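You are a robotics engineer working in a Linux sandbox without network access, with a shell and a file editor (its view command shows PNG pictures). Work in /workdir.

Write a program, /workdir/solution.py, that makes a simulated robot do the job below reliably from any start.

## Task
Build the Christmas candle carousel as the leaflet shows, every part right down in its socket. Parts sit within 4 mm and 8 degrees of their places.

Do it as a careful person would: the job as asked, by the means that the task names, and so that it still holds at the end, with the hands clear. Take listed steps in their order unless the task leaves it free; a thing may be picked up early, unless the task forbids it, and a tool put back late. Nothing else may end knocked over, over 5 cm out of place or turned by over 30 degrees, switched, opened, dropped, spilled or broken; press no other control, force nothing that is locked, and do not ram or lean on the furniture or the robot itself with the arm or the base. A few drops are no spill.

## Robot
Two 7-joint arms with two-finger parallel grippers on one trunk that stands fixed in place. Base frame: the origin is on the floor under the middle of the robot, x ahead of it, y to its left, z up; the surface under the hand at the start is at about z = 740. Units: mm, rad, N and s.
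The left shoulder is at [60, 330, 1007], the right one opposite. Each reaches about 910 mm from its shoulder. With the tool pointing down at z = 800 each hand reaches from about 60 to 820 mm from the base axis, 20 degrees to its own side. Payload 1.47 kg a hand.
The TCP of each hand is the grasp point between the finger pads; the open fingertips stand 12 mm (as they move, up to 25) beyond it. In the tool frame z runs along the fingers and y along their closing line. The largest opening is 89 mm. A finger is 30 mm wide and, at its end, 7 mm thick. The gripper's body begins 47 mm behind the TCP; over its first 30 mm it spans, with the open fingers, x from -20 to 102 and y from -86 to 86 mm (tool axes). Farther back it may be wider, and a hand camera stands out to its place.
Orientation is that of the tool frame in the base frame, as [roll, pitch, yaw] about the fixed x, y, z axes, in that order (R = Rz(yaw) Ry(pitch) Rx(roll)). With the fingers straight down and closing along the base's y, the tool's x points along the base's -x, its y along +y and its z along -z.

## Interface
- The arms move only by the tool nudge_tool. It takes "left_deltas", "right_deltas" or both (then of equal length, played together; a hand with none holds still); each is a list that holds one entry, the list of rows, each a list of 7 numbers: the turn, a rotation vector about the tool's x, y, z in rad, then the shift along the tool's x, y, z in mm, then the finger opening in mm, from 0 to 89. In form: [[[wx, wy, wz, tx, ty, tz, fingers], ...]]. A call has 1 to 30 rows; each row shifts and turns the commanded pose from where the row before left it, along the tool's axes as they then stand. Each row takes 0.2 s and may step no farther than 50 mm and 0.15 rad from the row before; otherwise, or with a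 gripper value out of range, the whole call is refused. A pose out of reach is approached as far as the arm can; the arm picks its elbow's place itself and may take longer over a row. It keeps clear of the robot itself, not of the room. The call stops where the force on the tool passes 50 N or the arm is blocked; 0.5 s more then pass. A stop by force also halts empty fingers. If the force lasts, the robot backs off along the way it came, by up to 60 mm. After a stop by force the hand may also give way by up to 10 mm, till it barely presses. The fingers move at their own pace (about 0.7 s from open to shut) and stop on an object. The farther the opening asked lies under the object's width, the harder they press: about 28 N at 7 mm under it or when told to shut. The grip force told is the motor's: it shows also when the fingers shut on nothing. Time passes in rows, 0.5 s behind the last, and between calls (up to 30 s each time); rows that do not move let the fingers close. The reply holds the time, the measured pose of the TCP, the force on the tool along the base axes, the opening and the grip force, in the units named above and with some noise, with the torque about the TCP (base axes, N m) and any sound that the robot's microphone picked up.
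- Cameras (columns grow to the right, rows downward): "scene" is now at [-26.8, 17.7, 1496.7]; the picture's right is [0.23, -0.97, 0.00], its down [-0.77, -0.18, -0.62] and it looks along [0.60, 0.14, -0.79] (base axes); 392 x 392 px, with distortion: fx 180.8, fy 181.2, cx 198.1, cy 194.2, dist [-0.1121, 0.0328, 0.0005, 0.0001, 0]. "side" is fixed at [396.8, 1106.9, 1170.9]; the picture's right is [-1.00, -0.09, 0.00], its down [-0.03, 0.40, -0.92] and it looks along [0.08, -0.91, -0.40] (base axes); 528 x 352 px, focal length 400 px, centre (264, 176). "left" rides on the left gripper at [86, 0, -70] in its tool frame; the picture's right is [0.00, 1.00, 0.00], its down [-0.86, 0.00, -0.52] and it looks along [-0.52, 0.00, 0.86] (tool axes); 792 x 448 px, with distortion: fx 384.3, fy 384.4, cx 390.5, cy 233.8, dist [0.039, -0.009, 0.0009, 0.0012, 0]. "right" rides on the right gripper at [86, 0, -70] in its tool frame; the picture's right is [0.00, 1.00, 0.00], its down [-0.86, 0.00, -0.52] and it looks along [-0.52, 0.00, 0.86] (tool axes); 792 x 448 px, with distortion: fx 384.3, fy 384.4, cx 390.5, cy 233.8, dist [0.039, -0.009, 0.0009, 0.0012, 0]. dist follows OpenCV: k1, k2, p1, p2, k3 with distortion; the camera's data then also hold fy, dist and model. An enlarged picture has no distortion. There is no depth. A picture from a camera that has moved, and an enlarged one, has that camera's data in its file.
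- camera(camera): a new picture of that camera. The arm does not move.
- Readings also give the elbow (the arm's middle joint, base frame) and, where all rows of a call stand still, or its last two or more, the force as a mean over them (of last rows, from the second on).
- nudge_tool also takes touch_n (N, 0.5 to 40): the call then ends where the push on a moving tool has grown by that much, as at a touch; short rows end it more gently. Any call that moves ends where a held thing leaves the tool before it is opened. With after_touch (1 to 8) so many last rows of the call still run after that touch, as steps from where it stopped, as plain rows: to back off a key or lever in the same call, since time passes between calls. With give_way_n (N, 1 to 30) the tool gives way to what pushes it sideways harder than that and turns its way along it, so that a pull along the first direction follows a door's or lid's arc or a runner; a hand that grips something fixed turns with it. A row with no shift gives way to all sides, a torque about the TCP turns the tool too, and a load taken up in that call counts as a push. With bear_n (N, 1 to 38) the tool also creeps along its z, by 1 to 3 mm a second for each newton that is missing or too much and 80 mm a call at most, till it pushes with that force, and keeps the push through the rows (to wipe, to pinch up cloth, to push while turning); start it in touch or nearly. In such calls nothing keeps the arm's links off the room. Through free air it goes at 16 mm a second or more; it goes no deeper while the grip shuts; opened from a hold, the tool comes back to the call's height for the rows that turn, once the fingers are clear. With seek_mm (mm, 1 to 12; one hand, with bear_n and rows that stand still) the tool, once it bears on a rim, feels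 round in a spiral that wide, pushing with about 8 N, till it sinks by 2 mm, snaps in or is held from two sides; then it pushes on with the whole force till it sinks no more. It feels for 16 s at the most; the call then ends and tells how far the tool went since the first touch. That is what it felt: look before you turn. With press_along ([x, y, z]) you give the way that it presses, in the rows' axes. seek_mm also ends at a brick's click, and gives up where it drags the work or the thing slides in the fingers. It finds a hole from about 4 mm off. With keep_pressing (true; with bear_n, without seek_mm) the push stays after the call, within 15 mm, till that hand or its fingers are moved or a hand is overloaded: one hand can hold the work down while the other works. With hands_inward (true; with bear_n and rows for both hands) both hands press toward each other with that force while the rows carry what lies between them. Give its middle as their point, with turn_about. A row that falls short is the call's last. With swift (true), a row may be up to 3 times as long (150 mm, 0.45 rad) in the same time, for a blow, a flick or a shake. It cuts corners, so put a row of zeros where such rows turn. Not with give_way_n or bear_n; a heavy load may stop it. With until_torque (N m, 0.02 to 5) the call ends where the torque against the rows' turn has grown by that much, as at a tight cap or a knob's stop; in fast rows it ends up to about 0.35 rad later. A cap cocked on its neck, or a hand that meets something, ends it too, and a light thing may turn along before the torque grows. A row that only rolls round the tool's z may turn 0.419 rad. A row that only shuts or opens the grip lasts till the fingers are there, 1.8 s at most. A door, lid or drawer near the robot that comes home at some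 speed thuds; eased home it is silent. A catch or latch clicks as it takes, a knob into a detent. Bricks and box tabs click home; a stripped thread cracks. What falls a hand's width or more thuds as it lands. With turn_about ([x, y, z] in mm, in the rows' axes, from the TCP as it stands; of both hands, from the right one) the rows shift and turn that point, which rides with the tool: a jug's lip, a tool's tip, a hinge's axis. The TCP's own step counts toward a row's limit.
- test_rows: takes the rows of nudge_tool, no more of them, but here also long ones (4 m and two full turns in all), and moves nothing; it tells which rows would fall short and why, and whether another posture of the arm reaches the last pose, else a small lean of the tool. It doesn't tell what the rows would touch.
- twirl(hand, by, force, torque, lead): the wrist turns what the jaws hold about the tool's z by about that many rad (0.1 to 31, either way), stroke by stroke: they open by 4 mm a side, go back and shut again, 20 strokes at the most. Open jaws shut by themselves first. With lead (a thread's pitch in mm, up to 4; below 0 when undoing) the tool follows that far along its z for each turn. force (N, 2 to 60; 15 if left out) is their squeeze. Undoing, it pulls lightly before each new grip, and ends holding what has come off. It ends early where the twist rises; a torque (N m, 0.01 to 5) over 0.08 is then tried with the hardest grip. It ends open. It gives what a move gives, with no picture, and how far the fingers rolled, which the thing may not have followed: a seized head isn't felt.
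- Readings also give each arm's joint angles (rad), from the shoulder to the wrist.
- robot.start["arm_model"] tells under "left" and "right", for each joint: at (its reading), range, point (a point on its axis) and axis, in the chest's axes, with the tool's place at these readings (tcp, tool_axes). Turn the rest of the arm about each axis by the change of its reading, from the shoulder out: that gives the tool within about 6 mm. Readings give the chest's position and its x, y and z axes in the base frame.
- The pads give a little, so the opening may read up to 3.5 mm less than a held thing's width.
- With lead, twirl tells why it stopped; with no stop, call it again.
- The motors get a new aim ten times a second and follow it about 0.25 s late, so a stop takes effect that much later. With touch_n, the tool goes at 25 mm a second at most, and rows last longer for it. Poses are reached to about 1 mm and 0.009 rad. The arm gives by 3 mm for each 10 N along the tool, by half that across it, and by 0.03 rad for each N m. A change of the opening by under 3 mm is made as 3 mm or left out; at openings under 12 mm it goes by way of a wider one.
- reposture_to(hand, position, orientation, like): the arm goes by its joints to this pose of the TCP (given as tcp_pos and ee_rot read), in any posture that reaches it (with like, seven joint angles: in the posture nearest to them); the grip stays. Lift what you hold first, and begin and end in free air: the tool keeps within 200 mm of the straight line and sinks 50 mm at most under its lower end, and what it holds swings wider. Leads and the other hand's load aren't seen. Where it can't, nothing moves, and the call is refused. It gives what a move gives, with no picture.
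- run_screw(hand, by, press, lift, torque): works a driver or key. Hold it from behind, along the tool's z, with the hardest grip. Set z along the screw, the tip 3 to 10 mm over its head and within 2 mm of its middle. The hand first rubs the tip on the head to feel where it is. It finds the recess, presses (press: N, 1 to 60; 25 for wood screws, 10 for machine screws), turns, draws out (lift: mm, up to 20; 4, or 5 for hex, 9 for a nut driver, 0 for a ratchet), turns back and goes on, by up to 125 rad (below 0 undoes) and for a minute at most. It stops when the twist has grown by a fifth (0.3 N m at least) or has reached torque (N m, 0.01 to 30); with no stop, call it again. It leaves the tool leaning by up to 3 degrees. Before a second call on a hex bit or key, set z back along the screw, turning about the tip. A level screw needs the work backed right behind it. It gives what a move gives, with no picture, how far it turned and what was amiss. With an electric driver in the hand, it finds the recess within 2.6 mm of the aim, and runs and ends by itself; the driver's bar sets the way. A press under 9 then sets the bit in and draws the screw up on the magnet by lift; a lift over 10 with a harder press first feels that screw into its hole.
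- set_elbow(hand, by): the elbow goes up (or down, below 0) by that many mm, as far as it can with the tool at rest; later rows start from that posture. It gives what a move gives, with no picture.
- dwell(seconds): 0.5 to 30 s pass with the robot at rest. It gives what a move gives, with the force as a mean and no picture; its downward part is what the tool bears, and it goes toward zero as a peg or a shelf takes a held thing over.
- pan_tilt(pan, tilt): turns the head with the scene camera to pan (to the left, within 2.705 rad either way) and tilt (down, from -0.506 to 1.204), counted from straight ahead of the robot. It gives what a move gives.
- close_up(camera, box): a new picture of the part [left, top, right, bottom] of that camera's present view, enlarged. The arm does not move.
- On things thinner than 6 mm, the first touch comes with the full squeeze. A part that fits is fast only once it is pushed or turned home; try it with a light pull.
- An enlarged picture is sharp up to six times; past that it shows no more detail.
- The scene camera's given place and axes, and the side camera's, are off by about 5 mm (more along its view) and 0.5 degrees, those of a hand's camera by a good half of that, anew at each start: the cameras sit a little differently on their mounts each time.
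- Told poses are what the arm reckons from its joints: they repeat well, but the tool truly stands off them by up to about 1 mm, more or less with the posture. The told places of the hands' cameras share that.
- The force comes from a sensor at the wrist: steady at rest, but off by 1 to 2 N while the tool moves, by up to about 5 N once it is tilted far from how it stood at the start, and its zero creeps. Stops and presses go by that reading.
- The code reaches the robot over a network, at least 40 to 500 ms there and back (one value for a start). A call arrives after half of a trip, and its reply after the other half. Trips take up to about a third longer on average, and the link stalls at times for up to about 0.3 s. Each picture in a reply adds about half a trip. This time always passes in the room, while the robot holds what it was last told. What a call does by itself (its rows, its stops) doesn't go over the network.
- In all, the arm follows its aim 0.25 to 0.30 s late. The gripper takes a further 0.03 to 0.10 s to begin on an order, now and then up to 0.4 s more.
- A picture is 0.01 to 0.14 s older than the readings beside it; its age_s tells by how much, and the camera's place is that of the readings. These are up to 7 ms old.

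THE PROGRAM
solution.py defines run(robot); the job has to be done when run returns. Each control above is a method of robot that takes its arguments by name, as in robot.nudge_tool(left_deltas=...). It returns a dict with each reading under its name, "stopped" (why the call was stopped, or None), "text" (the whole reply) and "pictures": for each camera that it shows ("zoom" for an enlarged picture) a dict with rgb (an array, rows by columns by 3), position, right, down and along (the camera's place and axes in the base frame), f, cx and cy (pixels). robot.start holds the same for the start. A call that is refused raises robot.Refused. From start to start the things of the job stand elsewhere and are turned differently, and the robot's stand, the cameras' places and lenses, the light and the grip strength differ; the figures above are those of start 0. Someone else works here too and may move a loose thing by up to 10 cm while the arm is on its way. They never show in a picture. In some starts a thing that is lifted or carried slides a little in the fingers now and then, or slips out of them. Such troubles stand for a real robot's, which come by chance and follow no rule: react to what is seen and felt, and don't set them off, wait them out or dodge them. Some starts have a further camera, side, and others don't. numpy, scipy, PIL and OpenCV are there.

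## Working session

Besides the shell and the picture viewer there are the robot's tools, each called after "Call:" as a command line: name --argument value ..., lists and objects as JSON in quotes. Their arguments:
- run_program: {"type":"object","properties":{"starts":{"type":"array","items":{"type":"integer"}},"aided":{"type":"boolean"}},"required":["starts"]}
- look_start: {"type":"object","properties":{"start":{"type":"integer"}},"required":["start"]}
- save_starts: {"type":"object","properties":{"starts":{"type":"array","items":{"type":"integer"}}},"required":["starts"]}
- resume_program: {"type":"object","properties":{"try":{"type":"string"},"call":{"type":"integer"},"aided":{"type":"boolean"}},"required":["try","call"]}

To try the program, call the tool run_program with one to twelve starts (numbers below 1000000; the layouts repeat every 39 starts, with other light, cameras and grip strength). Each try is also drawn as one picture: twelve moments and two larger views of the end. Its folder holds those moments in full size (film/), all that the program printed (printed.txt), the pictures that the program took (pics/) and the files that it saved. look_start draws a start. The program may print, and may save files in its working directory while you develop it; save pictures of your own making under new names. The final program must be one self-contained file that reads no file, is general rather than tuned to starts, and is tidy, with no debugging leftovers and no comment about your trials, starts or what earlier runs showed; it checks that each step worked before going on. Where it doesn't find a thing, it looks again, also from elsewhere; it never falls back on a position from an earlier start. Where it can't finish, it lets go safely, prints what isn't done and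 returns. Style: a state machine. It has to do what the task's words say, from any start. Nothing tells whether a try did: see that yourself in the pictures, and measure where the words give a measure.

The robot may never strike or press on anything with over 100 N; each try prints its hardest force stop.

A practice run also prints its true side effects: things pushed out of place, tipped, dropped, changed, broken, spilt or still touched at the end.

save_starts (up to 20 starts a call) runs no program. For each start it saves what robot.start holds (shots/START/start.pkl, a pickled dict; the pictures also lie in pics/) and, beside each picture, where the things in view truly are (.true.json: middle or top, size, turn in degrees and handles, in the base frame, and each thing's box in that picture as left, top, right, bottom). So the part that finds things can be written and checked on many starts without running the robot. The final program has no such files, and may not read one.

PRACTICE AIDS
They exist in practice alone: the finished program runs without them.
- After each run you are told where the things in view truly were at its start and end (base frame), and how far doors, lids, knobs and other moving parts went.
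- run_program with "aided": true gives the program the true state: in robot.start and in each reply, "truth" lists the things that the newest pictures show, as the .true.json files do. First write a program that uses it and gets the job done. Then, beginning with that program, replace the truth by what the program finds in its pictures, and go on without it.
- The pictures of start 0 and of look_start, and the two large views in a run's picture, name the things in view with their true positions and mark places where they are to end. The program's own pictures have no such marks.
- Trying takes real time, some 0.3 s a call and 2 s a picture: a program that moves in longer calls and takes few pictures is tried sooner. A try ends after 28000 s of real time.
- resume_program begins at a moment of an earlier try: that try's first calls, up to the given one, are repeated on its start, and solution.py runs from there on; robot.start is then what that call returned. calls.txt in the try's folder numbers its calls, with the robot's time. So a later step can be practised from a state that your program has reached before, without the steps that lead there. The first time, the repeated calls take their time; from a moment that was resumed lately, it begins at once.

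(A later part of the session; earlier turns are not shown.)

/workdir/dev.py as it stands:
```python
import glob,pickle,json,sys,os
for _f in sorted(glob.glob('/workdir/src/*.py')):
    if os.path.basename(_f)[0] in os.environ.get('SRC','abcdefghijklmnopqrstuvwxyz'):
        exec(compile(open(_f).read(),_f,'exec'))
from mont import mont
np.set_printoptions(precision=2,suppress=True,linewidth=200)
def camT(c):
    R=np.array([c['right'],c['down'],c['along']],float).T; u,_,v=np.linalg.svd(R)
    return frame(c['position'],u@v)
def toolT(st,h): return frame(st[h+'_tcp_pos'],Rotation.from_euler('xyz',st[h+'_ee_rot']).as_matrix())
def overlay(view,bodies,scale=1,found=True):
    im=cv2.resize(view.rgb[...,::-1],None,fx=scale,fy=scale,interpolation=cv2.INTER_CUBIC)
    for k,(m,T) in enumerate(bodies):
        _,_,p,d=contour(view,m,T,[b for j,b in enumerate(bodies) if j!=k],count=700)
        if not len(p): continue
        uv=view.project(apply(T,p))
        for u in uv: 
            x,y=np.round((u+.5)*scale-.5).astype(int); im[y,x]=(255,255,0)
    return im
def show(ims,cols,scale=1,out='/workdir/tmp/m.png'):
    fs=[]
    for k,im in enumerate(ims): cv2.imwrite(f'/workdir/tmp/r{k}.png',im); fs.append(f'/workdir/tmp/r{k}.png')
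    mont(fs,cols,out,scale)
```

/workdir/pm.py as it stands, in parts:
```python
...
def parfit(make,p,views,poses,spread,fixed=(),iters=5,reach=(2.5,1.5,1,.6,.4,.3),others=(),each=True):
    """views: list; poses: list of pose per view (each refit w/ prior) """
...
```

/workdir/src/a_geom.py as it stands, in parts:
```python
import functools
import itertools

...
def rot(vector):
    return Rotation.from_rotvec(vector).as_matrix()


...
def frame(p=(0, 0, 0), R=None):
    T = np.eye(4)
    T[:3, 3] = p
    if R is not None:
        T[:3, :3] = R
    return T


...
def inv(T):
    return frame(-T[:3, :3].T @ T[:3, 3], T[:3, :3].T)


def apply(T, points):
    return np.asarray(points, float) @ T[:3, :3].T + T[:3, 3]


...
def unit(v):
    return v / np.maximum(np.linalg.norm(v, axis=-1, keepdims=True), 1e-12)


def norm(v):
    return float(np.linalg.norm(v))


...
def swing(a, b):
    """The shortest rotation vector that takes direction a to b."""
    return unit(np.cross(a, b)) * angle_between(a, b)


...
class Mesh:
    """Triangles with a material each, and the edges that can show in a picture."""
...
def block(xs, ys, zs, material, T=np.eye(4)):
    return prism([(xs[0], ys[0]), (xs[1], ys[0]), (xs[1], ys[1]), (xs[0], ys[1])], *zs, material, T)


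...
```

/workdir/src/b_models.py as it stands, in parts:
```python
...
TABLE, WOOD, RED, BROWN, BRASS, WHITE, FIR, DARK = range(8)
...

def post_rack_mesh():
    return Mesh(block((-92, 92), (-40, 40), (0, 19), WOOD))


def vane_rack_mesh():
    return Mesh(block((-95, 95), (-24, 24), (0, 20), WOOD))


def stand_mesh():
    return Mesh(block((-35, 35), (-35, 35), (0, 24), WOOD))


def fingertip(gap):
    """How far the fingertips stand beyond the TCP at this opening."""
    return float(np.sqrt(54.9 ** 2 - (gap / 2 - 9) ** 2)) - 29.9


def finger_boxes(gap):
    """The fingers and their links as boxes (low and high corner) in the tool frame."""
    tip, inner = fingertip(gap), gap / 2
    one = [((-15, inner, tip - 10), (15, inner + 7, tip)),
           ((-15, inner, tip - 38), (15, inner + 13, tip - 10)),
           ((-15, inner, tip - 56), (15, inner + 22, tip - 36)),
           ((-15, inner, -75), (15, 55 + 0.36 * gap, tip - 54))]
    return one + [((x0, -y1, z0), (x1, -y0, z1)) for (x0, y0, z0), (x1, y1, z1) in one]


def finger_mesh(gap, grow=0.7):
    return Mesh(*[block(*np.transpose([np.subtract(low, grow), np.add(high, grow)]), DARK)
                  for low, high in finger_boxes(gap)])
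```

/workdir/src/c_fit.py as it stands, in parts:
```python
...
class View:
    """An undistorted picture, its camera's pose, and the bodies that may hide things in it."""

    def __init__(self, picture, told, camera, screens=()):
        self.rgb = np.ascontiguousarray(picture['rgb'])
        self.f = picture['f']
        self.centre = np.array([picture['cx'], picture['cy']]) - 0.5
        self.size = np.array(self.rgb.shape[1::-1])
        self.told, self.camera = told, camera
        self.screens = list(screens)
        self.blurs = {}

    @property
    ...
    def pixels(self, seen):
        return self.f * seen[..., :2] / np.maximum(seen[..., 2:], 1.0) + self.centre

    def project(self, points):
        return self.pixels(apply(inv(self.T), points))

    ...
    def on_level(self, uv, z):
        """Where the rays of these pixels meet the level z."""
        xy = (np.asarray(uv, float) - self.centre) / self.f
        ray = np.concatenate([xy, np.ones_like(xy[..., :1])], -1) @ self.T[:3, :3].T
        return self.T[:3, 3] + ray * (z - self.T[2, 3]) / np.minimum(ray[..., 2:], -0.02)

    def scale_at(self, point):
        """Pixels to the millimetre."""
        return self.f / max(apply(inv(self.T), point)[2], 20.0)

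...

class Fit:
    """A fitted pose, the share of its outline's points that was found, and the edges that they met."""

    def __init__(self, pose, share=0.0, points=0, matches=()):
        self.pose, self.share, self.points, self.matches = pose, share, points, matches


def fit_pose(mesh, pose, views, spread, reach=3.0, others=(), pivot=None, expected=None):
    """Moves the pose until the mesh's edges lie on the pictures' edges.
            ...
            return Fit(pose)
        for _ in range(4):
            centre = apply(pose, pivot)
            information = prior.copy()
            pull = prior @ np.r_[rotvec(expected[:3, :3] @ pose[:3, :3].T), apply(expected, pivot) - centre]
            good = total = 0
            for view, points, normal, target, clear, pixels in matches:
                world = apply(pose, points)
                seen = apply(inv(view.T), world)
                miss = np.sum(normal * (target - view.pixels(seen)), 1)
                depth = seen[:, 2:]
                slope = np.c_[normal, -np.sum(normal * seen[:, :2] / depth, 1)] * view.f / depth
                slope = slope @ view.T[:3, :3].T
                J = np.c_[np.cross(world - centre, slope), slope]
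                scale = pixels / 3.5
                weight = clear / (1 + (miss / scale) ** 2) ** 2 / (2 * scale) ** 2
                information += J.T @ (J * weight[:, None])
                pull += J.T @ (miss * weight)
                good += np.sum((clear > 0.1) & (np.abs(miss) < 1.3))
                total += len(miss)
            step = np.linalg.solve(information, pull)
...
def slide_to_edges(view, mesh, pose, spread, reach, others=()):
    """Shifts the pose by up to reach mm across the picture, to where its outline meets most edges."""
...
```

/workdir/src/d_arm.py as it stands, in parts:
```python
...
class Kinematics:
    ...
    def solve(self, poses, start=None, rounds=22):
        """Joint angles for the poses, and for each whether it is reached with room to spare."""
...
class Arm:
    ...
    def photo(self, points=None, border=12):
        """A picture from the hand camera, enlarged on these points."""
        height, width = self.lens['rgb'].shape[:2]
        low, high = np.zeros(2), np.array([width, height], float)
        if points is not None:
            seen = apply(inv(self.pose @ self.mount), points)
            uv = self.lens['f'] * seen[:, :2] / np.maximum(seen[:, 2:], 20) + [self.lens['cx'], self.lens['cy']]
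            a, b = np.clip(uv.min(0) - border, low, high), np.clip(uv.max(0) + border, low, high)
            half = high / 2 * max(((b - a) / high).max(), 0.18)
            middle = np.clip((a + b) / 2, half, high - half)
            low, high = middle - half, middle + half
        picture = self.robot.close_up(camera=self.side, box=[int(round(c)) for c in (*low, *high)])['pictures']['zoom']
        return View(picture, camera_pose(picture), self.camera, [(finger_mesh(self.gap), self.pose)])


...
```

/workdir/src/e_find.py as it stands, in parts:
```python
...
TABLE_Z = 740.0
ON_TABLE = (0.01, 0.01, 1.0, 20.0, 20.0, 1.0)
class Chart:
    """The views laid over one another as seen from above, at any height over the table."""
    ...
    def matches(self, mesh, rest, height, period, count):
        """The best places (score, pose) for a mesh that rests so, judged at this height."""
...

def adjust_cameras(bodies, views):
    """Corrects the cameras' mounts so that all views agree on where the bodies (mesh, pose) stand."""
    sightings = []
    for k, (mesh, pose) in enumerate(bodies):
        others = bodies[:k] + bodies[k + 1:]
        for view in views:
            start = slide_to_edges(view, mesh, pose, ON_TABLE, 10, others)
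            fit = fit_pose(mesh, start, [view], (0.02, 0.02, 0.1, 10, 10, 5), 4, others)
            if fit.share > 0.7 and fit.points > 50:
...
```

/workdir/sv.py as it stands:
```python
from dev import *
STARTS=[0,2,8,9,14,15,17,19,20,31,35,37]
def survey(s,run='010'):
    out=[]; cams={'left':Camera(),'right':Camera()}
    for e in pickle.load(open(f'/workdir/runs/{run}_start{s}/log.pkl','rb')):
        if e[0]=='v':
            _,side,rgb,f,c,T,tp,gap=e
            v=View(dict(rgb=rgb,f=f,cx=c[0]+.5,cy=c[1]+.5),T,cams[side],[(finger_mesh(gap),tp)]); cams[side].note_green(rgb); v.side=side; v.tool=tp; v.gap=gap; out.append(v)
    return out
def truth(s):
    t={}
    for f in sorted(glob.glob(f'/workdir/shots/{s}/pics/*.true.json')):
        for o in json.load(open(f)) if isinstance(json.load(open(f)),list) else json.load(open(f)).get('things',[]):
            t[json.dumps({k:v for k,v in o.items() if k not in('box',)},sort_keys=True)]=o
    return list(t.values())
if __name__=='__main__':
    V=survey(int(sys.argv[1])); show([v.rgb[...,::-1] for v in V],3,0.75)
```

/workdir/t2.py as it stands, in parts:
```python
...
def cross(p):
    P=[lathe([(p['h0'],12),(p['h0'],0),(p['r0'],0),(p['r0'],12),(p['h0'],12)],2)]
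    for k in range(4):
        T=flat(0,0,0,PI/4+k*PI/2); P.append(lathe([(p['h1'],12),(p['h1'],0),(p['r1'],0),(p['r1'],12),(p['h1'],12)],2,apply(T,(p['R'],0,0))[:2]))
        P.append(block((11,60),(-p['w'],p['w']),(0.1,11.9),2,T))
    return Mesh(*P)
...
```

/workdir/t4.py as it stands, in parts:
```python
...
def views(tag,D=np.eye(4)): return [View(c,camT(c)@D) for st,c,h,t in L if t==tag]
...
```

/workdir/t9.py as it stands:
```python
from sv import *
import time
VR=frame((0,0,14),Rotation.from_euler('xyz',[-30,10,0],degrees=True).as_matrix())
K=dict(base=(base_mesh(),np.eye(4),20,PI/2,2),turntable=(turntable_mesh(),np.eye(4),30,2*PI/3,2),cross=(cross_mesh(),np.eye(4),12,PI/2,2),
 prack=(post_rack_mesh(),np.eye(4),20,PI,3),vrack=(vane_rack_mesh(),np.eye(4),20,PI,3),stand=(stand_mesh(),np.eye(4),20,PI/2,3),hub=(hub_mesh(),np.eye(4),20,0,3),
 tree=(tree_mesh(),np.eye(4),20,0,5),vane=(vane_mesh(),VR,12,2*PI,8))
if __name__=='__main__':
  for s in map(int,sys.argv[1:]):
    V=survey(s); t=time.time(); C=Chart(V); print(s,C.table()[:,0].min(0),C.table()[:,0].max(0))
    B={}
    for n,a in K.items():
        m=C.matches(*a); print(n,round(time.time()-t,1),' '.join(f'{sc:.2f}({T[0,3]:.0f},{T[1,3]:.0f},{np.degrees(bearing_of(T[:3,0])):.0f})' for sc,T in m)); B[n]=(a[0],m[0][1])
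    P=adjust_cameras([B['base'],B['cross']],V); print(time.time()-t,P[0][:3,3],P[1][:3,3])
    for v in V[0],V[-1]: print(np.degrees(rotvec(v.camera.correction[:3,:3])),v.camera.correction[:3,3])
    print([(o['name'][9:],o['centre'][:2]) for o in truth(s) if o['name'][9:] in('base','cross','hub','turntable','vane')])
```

```bash
cd /workdir && python - <<'E'
s=open('src/e_find.py').read()
s=s[:s.index('def adjust_cameras')]
s+='''def sightings_of(bodies, views):
    """The edges of each body (mesh, pose) in each view that shows it well."""
    found = []
    for k, (mesh, pose) in enumerate(bodies):
        others = bodies[:k] + bodies[k + 1:]
        for view in views:
            start = slide_to_edges(view, mesh, pose, ON_TABLE, 10, others)
            fit = fit_pose(mesh, start, [view], (0.02, 0.02, 0.1, 10, 10, 5), 4, others)
            if fit.share > 0.7 and fit.points > 50:
                found.append((k, fit.matches[0]))
    return found


def adjust_cameras(bodies, views):
    """Corrects the cameras' mounts so that all views agree on where the bodies (mesh, pose) stand.

    Each view may itself be off a little, as the told poses are. Returns the bodies' poses.
    """
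    sightings = sightings_of(bodies, views)
    cameras = list({view.camera: 0 for view in views})
    spread = np.array([(0.003, 0.003, 1, 30, 30, 0.3)] * len(bodies) + [(0.001, 0.001, 0.001, 0.5, 0.5, 0.5)] * len(views)
                      + [(0.006, 0.006, 0.006, 2.5, 2.5, 2.5)] * len(cameras))
    starts = [frame((*pose[:2, 3], TABLE_Z), rot(swing(pose[:3, 2], Z)) @ pose[:3, :3]) for _, pose in bodies]
    x = np.zeros_like(spread)

    def motion(k):
        return frame(x[k, 3:], rot(x[k, :3]))

    for scale in (10, 5, 2, 1, 0.7, 0.7, 0.7, 0.7):
        information, pull = np.diag(1 / spread.ravel() ** 2), -(x / spread ** 2).ravel()
        for k, (view, points, normal, target, clear, _) in sightings:
            j, c = len(bodies) + views.index(view), len(bodies) + len(views) + cameras.index(view.camera)
            T = inv(view.told @ motion(j) @ motion(c)) @ starts[k] @ motion(k)
            seen = apply(T, points)
            miss, slope = edge_misses(view, seen, normal, target)
            of_camera = -np.c_[np.cross(seen, slope), slope]
            J = np.c_[np.cross(points, slope @ T[:3, :3]), slope @ T[:3, :3], of_camera, of_camera]
            weight = clear / (1 + (miss / scale) ** 2) ** 2 / 2
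            columns = (6 * np.array([[k], [j], [c]]) + np.arange(6)).ravel()
            information[np.ix_(columns, columns)] += J.T @ (J * weight[:, None])
            pull[columns] += J.T @ (miss * weight)
        x += np.linalg.solve(information, pull).reshape(-1, 6)
    for c, camera in enumerate(cameras):
        camera.correction = motion(len(bodies) + len(views) + c)
    return [start @ motion(k) for k, start in enumerate(starts)]
'''
open('src/e_find.py','w').write(s)
s=open('src/c_fit.py').read()
s=s.replace('''                seen = apply(inv(view.T), world)
                miss = np.sum(normal * (target - view.pixels(seen)), 1)
                depth = seen[:, 2:]
                slope = np.c_[normal, -np.sum(normal * seen[:, :2] / depth, 1)] * view.f / depth
''','''                miss, slope = edge_misses(view, apply(inv(view.T), world), normal, target)
''')
s=s.replace('''class Fit:''','''def edge_misses(view, seen, normal, target):
    """By how many pixels each point misses its edge, and how that changes as the point moves."""
    depth = seen[:, 2:]
    slope = np.c_[normal, -np.sum(normal * seen[:, :2] / depth, 1)] * view.f / depth
    return np.sum(normal * (target - view.pixels(seen)), 1), slope


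class Fit:''')
open('src/c_fit.py','w').write(s)
s=open('src/b_models.py').read()
s=s.replace('''def post_rack_mesh():
    return Mesh(block((-92, 92), (-40, 40), (0, 19), WOOD))''','''def post_rack_mesh():
    return Mesh(block((-90.4, 90.4), (-42, 42), (0, 18), WOOD))''')
s=s.replace("block((-95, 95), (-24, 24), (0, 20), WOOD))","block((-94.5, 94.5), (-25, 25), (0, 20), WOOD))")
s=s.replace("block((-35, 35), (-35, 35), (0, 24), WOOD)","block((-33, 33), (-33, 33), (0, 23), WOOD)")
open('src/b_models.py','w').write(s)
E
cat > t12.py <<'E'
from t9 import *
def fingers(v):
    # dark fingertip outline in tool frame, intersected with plane x=+15 (front face) 
    g=cv2.cvtColor(v.rgb,cv2.COLOR_RGB2GRAY).astype(float)
    m=Mesh(*[block((-15,15),ys,(fingertip(v.gap)-30,fingertip(v.gap)),DARK) for ys in((v.gap/2,v.gap/2+6.5),(-v.gap/2-6.5,-v.gap/2))])
    v2=View(dict(rgb=v.rgb,f=v.f,cx=v.centre[0]+.5,cy=v.centre[1]+.5),v.told,v.camera)
    T=slide_to_edges(v2,m,v.tool,(0,0,0,5,5,5),6); f=fit_pose(m,T,[v2],(.001,.001,.001,2,2,2),1)
    c=np.array([0,0,25.]); d=(v.project(apply(f.pose,c))-v.project(apply(v.tool,c)))/v.scale_at(apply(v.tool,c))
    return d
res={}
for s in STARTS:
    V=survey(s); C=Chart(V)
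    B=[(K[n][0],C.matches(*K[n])[0][1]) for n in('base','cross','hub','vrack')]
    P=adjust_cameras(B,V); tr={o['name'][9:]:np.array(o['centre']) for o in truth(s)}
    print(s,*[np.r_[P[i][:2,3]-tr[n][:2],P[i][2,3]-740].round(1) for i,n in enumerate(('base','cross','hub'))],'|',*[v.camera.correction[:3,3].round(1) for v in(V[0],V[-1])],'| fing',*[np.median([fingers(v) for v in vs],0).round(1) for vs in(V[:5],V[5:])])
    res[s]=[V[0].camera.correction,V[-1].camera.correction]
pickle.dump(res,open('tmp/corr.pkl','wb'))
E
time python t12.py
```

```text
0 [ 2.   0.2 -0.2] [ 0.5 -0.2 -0. ] [ 3.5 -1.   0. ] | [ 3.2 -0.  -1.9] [ 0.3 -2.2  2.9] | fing [1.  0.2] [ 0.4 -0.6]
2 [-0.1  1.1  0. ] [-0.6  0.5 -0.1] [0.1 0.9 0. ] | [ 0.   0.2 -3.1] [-0.1  0.6 -1.4] | fing [-0.1  0.5] [-0.4  0.7]
8 [ 1.9  1.3 -0.1] [ 1.1  1.5 -0. ] [ 2.4  0.6 -0.1] | [1.1 0.8 2.1] [ 1.7 -1.4  4.9] | fing [-0.7  0.2] [ 0.3 -0.6]
9 [ 0.7 -0.4 -0.2] [-0.1 -0.3 -0.1] [0.8 1.2 0. ] | [0.  0.6 0.4] [-0.5  0.9 -0.2] | fing [0.5 0.4] [-0.4  0.1]
14 [-0.9  0.1 -0.3] [-0.6  0.1 -0.2] [-0.2  0.7 -0.2] | [ 1.1 -0.1 -2.6] [ 2.   0.3 -0.5] | fing [0.7 0.7] [-0.3  0.7]
15 [-0.6 -0.1 -0.2] [-1.2 -1.  -0. ] [-0.5 -0.9  0. ] | [ 1.2 -0.8 -4.8] [ 2.  -0.4  6.4] | fing [1.1 0.8] [ 0.5 -0.4]
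17 [ 0.   0.5 -0.2] [-0.5  0.1  0.1] [0.2 2.7 0. ] | [ 0.1 -1.8  4.2] [-1.9  3.7  0.4] | fing [-0.4  0.9] [-0.8  0.8]
19 [-1.   0.2 -0.1] [-2.2 -0.2 -0. ] [ 0.2  0.9 -0. ] | [0.3 2.7 3.9] [-0.6 -1.3 -0.4] | fing [-0.4  0.5] [-0.   0.8]
20 [ 0.4 -0.4 -0.1] [ 0.2 -0.5 -0. ] [-0.2  0.4 -0.1] | [-1.1 -0.2  2.4] [-0.2 -0.   0.5] | fing [ 0.3 -0.4] [-0.  -0.6]
31 [ 0.1 -0.2  0. ] [-0.4 -0.4 -0.1] [ 1.5 -0.   0. ] | [ 1.4 -1.1  3.2] [ 0.8 -1.6  1.4] | fing [0.2 0.9] [ 0.5 -0.3]
35 [-1.2 -0.2 -0.4] [-0.9  0.   0.1] [-1.3  0.3 -0. ] | [-0.4 -2.  -1.9] [-1.1 -0.2  4. ] | fing [1.1 1.9] [0.5 0.6]
37 [ 0.1 -1.  -0.3] [-0.5 -1.4  0. ] [ 0.5 -0.7  0. ] | [ 0.5 -0.6  0.6] [-0.1 -1.2  4.7] | fing [1.2 0.8] [0.2 0.5]
real	0m48.206s
user	0m46.084s
sys	0m2.500s
```

```bash
cd /workdir && cat > t13.py <<'E'
from sv import *
from pm import parfit
corr=pickle.load(open('tmp/corr.pkl','rb'))
def fm(p,g=14.0):
    t=fingertip(g); P=[]
    for s in(1,-1):
        Y=lambda a,b: sorted((s*(g/2+a),s*(g/2+b)))
        P+=[block((-p['px'],p['px']),Y(p['y0'],p['y1']),(t-37,t-p['pz']),DARK),block((-p['bx'],p['bx']),Y(p['y1'],p['y2']),(t-37,t-p['bz']),DARK),block((-p['kx'],p['kx']),Y(p['y2'],p['y3']),(t-33,t-p['kz']),DARK)]
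    return Mesh(*P)
p0=dict(px=14,bx=15,kx=12,y0=0,y1=1.6,y2=6.6,y3=12.5,pz=1,bz=0,kz=10)
vs=[];Ts=[]
for s in STARTS:
    V=survey(s)
    V[0].camera.correction,V[-1].camera.correction=corr[s]
    for v in V[1],V[6]:
        v.screens=[]; vs.append(v); Ts.append(slide_to_edges(v,fm(p0),v.tool,(0,0,0,5,5,5),3))
print([v.gap for v in vs])
p,T=parfit(fm,p0,vs,Ts,(.002,.002,.002,.7,.7,.7),reach=(1.5,1,.6,.5,.4),fixed=('y0','bx'))
D=np.array([(inv(v.tool)@t)[:3,3] for v,t in zip(vs,T)]); print(D.mean(0),D.std(0))
show([overlay(vs[k],[(fm(p),T[k])],4)[1000:1700,1100:2050] for k in(0,3)],2,1)
E
python t13.py
```

```text
[13.6, 14.0, 13.6, 14.1, 13.9, 13.9, 13.6, 13.6, 13.6, 13.6, 14.0, 13.6, 13.7, 13.7, 13.6, 13.6, 13.5, 13.3, 13.6, 13.6, 14.0, 13.6, 13.7, 13.7]
px=14.20(0.06) kx=11.14(0.09) y1=1.96(0.01) y2=7.14(0.02) y3=13.04(0.03) pz=0.99(0.10) bz=-0.11(0.08) kz=9.58(0.18) | inl 0.82 med 0.3
[-0.56  0.24  0.05] [0.88 0.63 0.81]
```

View /workdir/tmp/m.png

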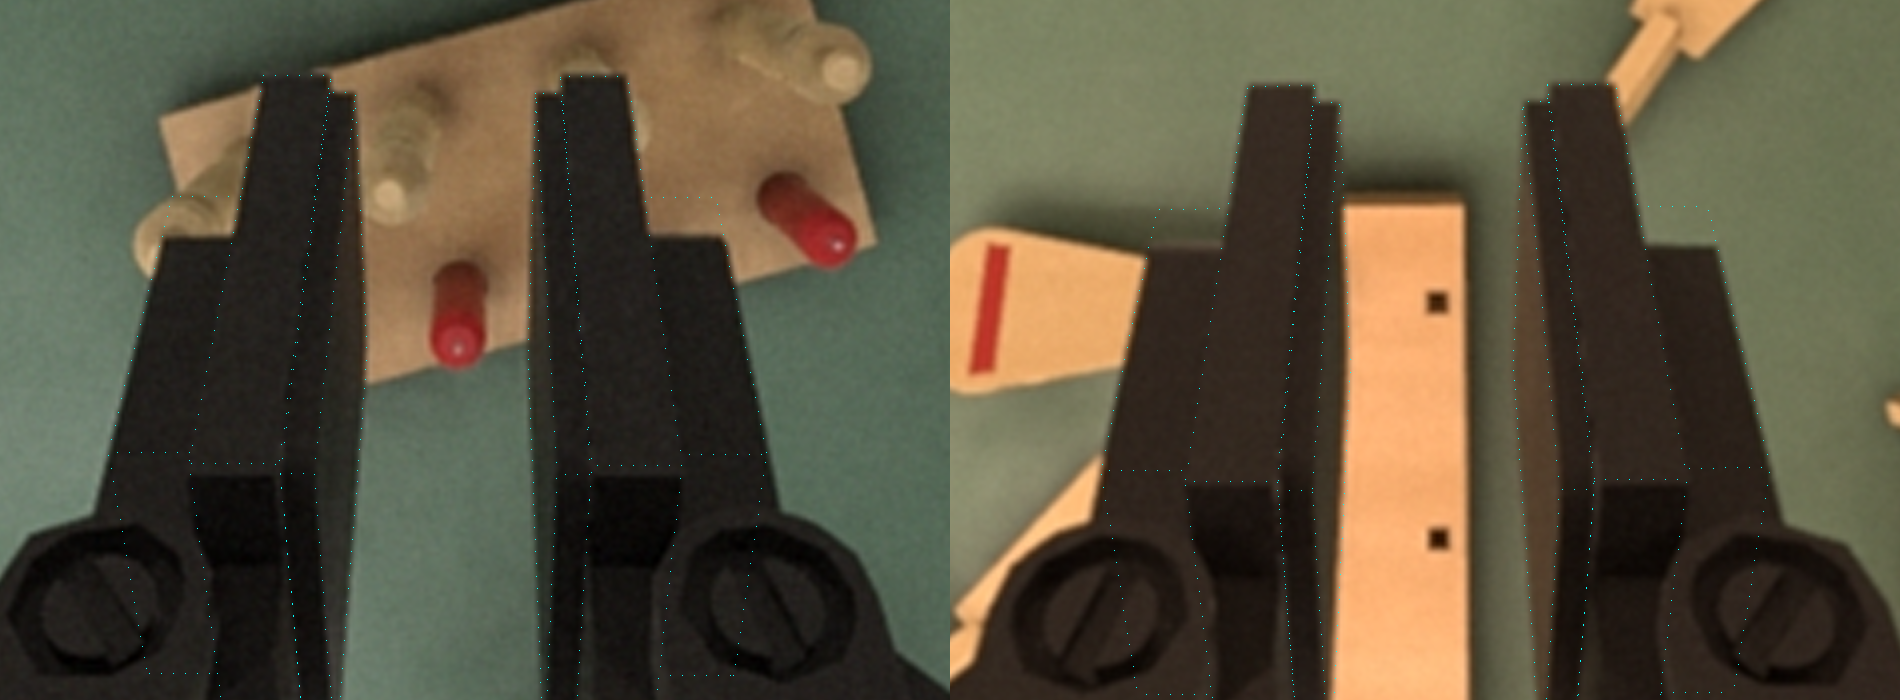

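```bash
cd /workdir && sed -i 's/p0=dict(px=14.*/p0=dict(px=14.2,bx=15,kx=11,y0=0,y1=2,y2=7.1,y3=13,pz=1.3,bz=0.3,kz=13.5)/; s/def fm(p,g=14.0)/def fm(p,g=13.7)/; /^show/d' t13.py && python t13.py | tail -2
```

```text
px=14.39(0.07) kx=9.71(0.07) y1=1.99(0.01) y2=7.10(0.02) y3=13.33(0.03) pz=1.83(0.10) bz=0.46(0.08) kz=12.61(0.09) | inl 0.85 med 0.31
[ 0.38  0.24 -0.66] [0.89 0.63 0.79]
```

```bash
cd /workdir && python - <<'E'
s=open('src/b_models.py').read()
s=s[:s.index('def finger_boxes')]
s+='''def finger_boxes(gap):
    """One finger's pad, blade, backing, pivot and link, then the other's, as (x, y, z) spans in the tool frame."""
    tip, inner = fingertip(gap) - 0.4, gap / 2
    one = [((-14.3, 14.3), (inner, inner + 2), (tip - 37, tip - 1.2)),
           ((-15, 15), (inner + 2, inner + 7.1), (tip - 37, tip)),
           ((-10, 10), (inner + 7.1, inner + 13.3), (tip - 37, tip - 12.3)),
           ((-15, 15), (inner, inner + 22), (tip - 56, tip - 35)),
           ((-15, 15), (inner, 55 + 0.36 * gap), (-75, tip - 54))]
    return one + [(xs, (-ys[1], -ys[0]), zs) for xs, ys, zs in one]


def finger_mesh(gap, grow=0.0, pieces=5):
    return Mesh(*[block(*np.add(spans, (-grow, grow)), DARK)
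                  for k, spans in enumerate(finger_boxes(gap)) if k % 5 < pieces])
'''
open('src/b_models.py','w').write(s)
s=open('src/c_fit.py').read()
s=s.replace('''    """An undistorted picture, its camera's pose, and the bodies that may hide things in it."""

    def __init__(self, picture, told, camera, screens=()):
''','''    """An undistorted picture from a hand camera, with the poses of the camera and the fingers."""

    def __init__(self, picture, told, camera, tool, gap):
''')
s=s.replace('''        self.told, self.camera = told, camera
        self.screens = list(screens)
''','''        self.told, self.camera, self.tool, self.gap = told, camera, tool, gap
        self.screens = [(finger_mesh(gap, 0.6), tool)]
''')
open('src/c_fit.py','w').write(s)
s=open('src/d_arm.py').read()
s=s.replace("[(finger_mesh(self.gap), self.pose)])","self.pose, self.gap)")
open('src/d_arm.py','w').write(s)
s=open('sv.py').read()
s=s.replace("[(finger_mesh(gap),tp)]);","tp,gap);")
open('sv.py','w').write(s)
s=open('src/e_find.py').read()
s=s[:s.index('def sightings_of')]
s+='''def sighting(view, mesh, pose, others, reach):
    """The mesh's edges in a view whose camera may still be off, or None if it does not show well."""
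    start = slide_to_edges(view, mesh, pose, (0, 0, 0, 20, 20, 1), reach, others)
    fit = fit_pose(mesh, start, [view], (0.02, 0.02, 0.05, reach, reach, 4), 0.4 * reach, others)
    return fit.matches[0] if fit.share > 0.65 and fit.points > 50 else None


def finger_sighting(view):
    bare = copy.copy(view)
    bare.screens = [block_behind_fingers(view)]
    match = sighting(bare, finger_mesh(view.gap, pieces=3), view.tool, [], 5)
    return match and (view, *match[1:])


def block_behind_fingers(view):
    tip = fingertip(view.gap)
    return Mesh(block((-16, 16), (-70, 70), (tip - 45, tip - 28), DARK)), view.tool


def adjust_cameras(bodies, views):
    """Corrects the cameras' mounts so that all views agree on the fingers and on the bodies (mesh, pose).

    Each view may itself be off a little, as the told poses are. Returns the bodies' poses.
    """
    spread = []

    def unknown(turn, shift):
        spread.append(np.r_[np.broadcast_to(turn, 3), np.broadcast_to(shift, 3)])
        return len(spread) - 1

    starts = [frame((*pose[:2, 3], TABLE_Z), rot(swing(pose[:3, 2], Z)) @ pose[:3, :3]) for _, pose in bodies]
    of_body = [unknown((0.003, 0.003, 1), (30, 30, 0.3)) for _ in bodies]
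    of_camera = {view.camera: unknown(0.006, 2.5) for view in views}
    of_fingers = {view.camera: unknown(0.004, 0.25) for view in views}
    sightings = []
    for view in views:
        c, j = of_camera[view.camera], unknown(0.001, 0.5)
        sightings.append((finger_sighting(view), view.tool, of_fingers[view.camera], unknown(1e-4, 0.1), c))
        for k, (mesh, pose) in enumerate(bodies):
            sightings.append((sighting(view, mesh, pose, bodies[:k] + bodies[k + 1:], 10), starts[k], of_body[k], j, c))
    spread = np.array(spread)
    x = np.zeros_like(spread)

    def motion(k):
        return frame(x[k, 3:], rot(x[k, :3]))

    for scale in (20, 10, 5, 2, 1, 0.7, 0.7, 0.7):
        information, pull = np.diag(1 / spread.ravel() ** 2), -(x / spread ** 2).ravel()
        for match, start, k, j, c in sightings:
            if match:
                view, points, normal, target, clear, _ = match
                T = inv(view.told @ motion(j) @ motion(c)) @ start @ motion(k)
                seen = apply(T, points)
                miss, slope = edge_misses(view, seen, normal, target)
                of_eye = -np.c_[np.cross(seen, slope), slope]
                J = np.c_[np.cross(points, slope @ T[:3, :3]), slope @ T[:3, :3], of_eye, of_eye]
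                weight = clear / (1 + (miss / scale) ** 2) ** 2 / 2
                columns = (6 * np.array([[k], [j], [c]]) + np.arange(6)).ravel()
                information[np.ix_(columns, columns)] += J.T @ (J * weight[:, None])
                pull[columns] += J.T @ (miss * weight)
        x += np.linalg.solve(information, pull).reshape(-1, 6)
    for camera, c in of_camera.items():
        camera.correction = motion(c)
    return [start @ motion(k) for start, k in zip(starts, of_body)]
'''
open('src/e_find.py','w').write(s)
s=open('src/a_geom.py').read()
s=s.replace("import functools\n","import copy\nimport functools\n")
open('src/a_geom.py','w').write(s)
E
cat > t12.py <<'E'
from t9 import *
res={}
for s in STARTS:
    V=survey(s); C=Chart(V)
    B=[(K[n][0],C.matches(*K[n])[0][1]) for n in('base','cross','hub','vrack')]
    nf=sum(bool(finger_sighting(v)) for v in V)
    P=adjust_cameras(B,V); tr={o['name'][9:]:np.array(o['centre']) for o in truth(s)}
    print(s,nf,*[np.r_[P[i][:2,3]-tr[n][:2],P[i][2,3]-740].round(1) for i,n in enumerate(('base','cross','hub'))],'|',*[v.camera.correction[:3,3].round(1) for v in(V[0],V[-1])])
    res[s]=[V[0].camera.correction,V[-1].camera.correction]
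pickle.dump(res,open('tmp/corr.pkl','wb'))
E
time python t12.py
```

```text
0 10 [ 1.8  0.5 -0.3] [ 0.6 -0.5 -0.2] [2.4 2.  0. ] | [ 2.   0.5 -0.7] [-0.3  0.1  2.5]
2 10 [-0.1  1.  -0.1] [-0.6  0.5 -0.1] [ 0.3  0.9 -0. ] | [ 0.2 -0.3 -3.2] [ 0.1  0.2 -1.1]
8 9 [ 1.6  1.4 -0.4] [ 1.1  0.7 -0.2] [ 2.1  0.7 -0.2] | [1.7 1.2 3.9] [ 1.8 -0.2  5.9]
9 10 [ 0.7 -0.4 -0.5] [-0.2 -0.7 -0.3] [ 0.9  1.1 -0.1] | [-0.6  0.6  1.2] [0.2 1.1 1.4]
14 10 [-0.9  0.2 -0.3] [-0.6 -0.1 -0.3] [-0.2  0.7 -0.2] | [ 0.6 -0.3 -2.2] [ 2.3 -0.2 -0.7]
15 9 [-0.4  0.  -0.2] [-0.9 -0.6 -0.1] [-0.3 -0.9 -0. ] | [ 0.  -1.4 -4.8] [ 2.  -1.4  6. ]
17 10 [ 0.2  0.4 -0.1] [-0.4  0.1  0.1] [ 0.1  1.5 -0. ] | [ 0.3 -2.5  3.7] [-1.6  2.6  0.1]
19 10 [-1.   0.4 -0.2] [-2.  -0.7 -0.1] [0.2 0.8 0. ] | [0.6 2.  4.9] [-0.7 -2.4 -0.9]
20 10 [-0.1 -0.6 -0.5] [ 0.3 -1.5 -0.1] [-0.3  0.8 -0.2] | [-1.4 -0.3  4. ] [-0.1  1.1  2.9]
31 10 [ 0.   0.  -0.2] [-0.1 -0.5 -0.3] [ 1.   1.1 -0.1] | [ 0.9 -1.5  4.5] [ 0.6 -0.9  1.9]
35 10 [-1.2 -0.1 -0.6] [-0.9 -0.1 -0.1] [-1.2  0.7 -0.1] | [-1.3 -3.5 -1.4] [-1.4 -0.5  4.5]
37 10 [ 0.3 -1.  -0.6] [-0.1 -1.1 -0. ] [ 0.9 -0.4  0. ] | [-0.9 -1.1  1.4] [-0.3 -1.4  5.7]
real	0m51.802s
user	0m50.262s
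sys	0m1.872s
```

```bash
cd /workdir && cat > t14.py <<'E'
from sv import *
st=pickle.load(open('shots/0/start.pkl','rb'))
a=st['pictures']['side']['rgb'][...,::-1]; V=survey(0)
show([cv2.resize(a[60:300,60:360],None,fx=2.6,fy=2.6,interpolation=cv2.INTER_CUBIC),V[6].rgb[...,::-1],V[2].rgb[...,::-1],V[7].rgb[...,::-1]],2,1)
E
python t14.py
```

```text
(no output)
```

View /workdir/tmp/m.png

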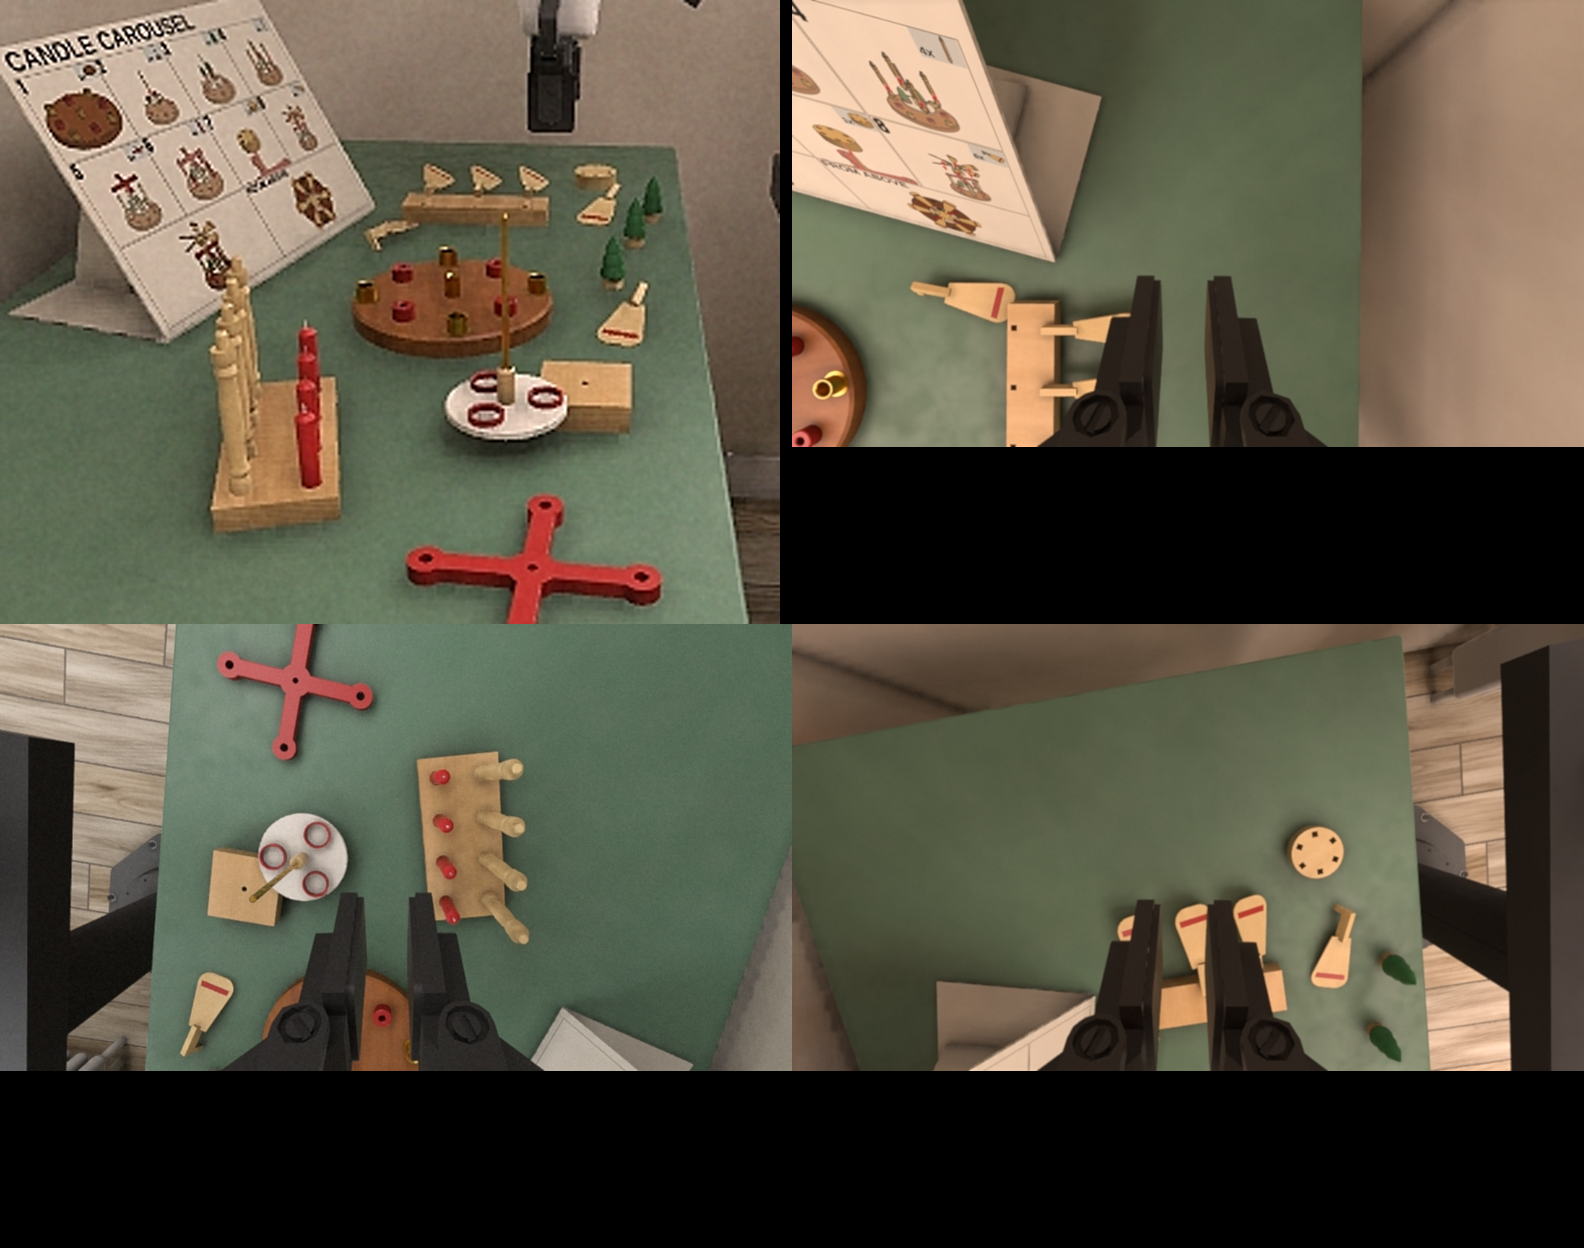

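```bash
cd /workdir && cat > t14.py <<'E'
from sv import *
st=pickle.load(open('shots/0/start.pkl','rb')); V=survey(0)
V[0].camera.correction,V[-1].camera.correction=pickle.load(open('tmp/corr.pkl','rb'))[0]
Rr=V[6].on_level((263,261),742); Rb=V[6].on_level((309,97),742); Ll=V[2].on_level((562,384),742); Lb=V[2].on_level((694,442),742)
print(Rr,Rb,Ll,Lb,norm(Rr-Ll),norm(Rr-Rb),norm(Ll-Lb))
p=st['pictures']['side']; T=camT(p); u=unit(Ll-Rr); back=unit(Lb-Ll)
def hit(uv,P,n,T,f,c):
    r=T[:3,:3]@np.r_[(np.array(uv)-c)/f,1]; return T[:3,3]+r*((P-T[:3,3])@n)/(r@n)
for uv in((59,81),(60+165/2.6,60+343/2.6)):
    X_=hit(uv,Ll,u,T,p['f'],[p['cx'],p['cy']]); print((X_-Ll)@back,X_[2]-740)
X_=hit((169,0),Rr,u,V[6].T,V[6].f,V[6].centre); print((X_-Rr)@back,X_[2]-740)
E
python t14.py
```

```text
[ 711.64 -154.87  742.  ] [ 896.61 -204.71  742.  ] [818.63 249.17 742.  ] [1006.08  199.46  742.  ] 417.9651683227211 191.56067296476326 193.92806085439946
134.92004298155817 261.0341003077567
0.3460372978136913 -2.0604682667546967
146.6503711752012 254.18083632167736
```

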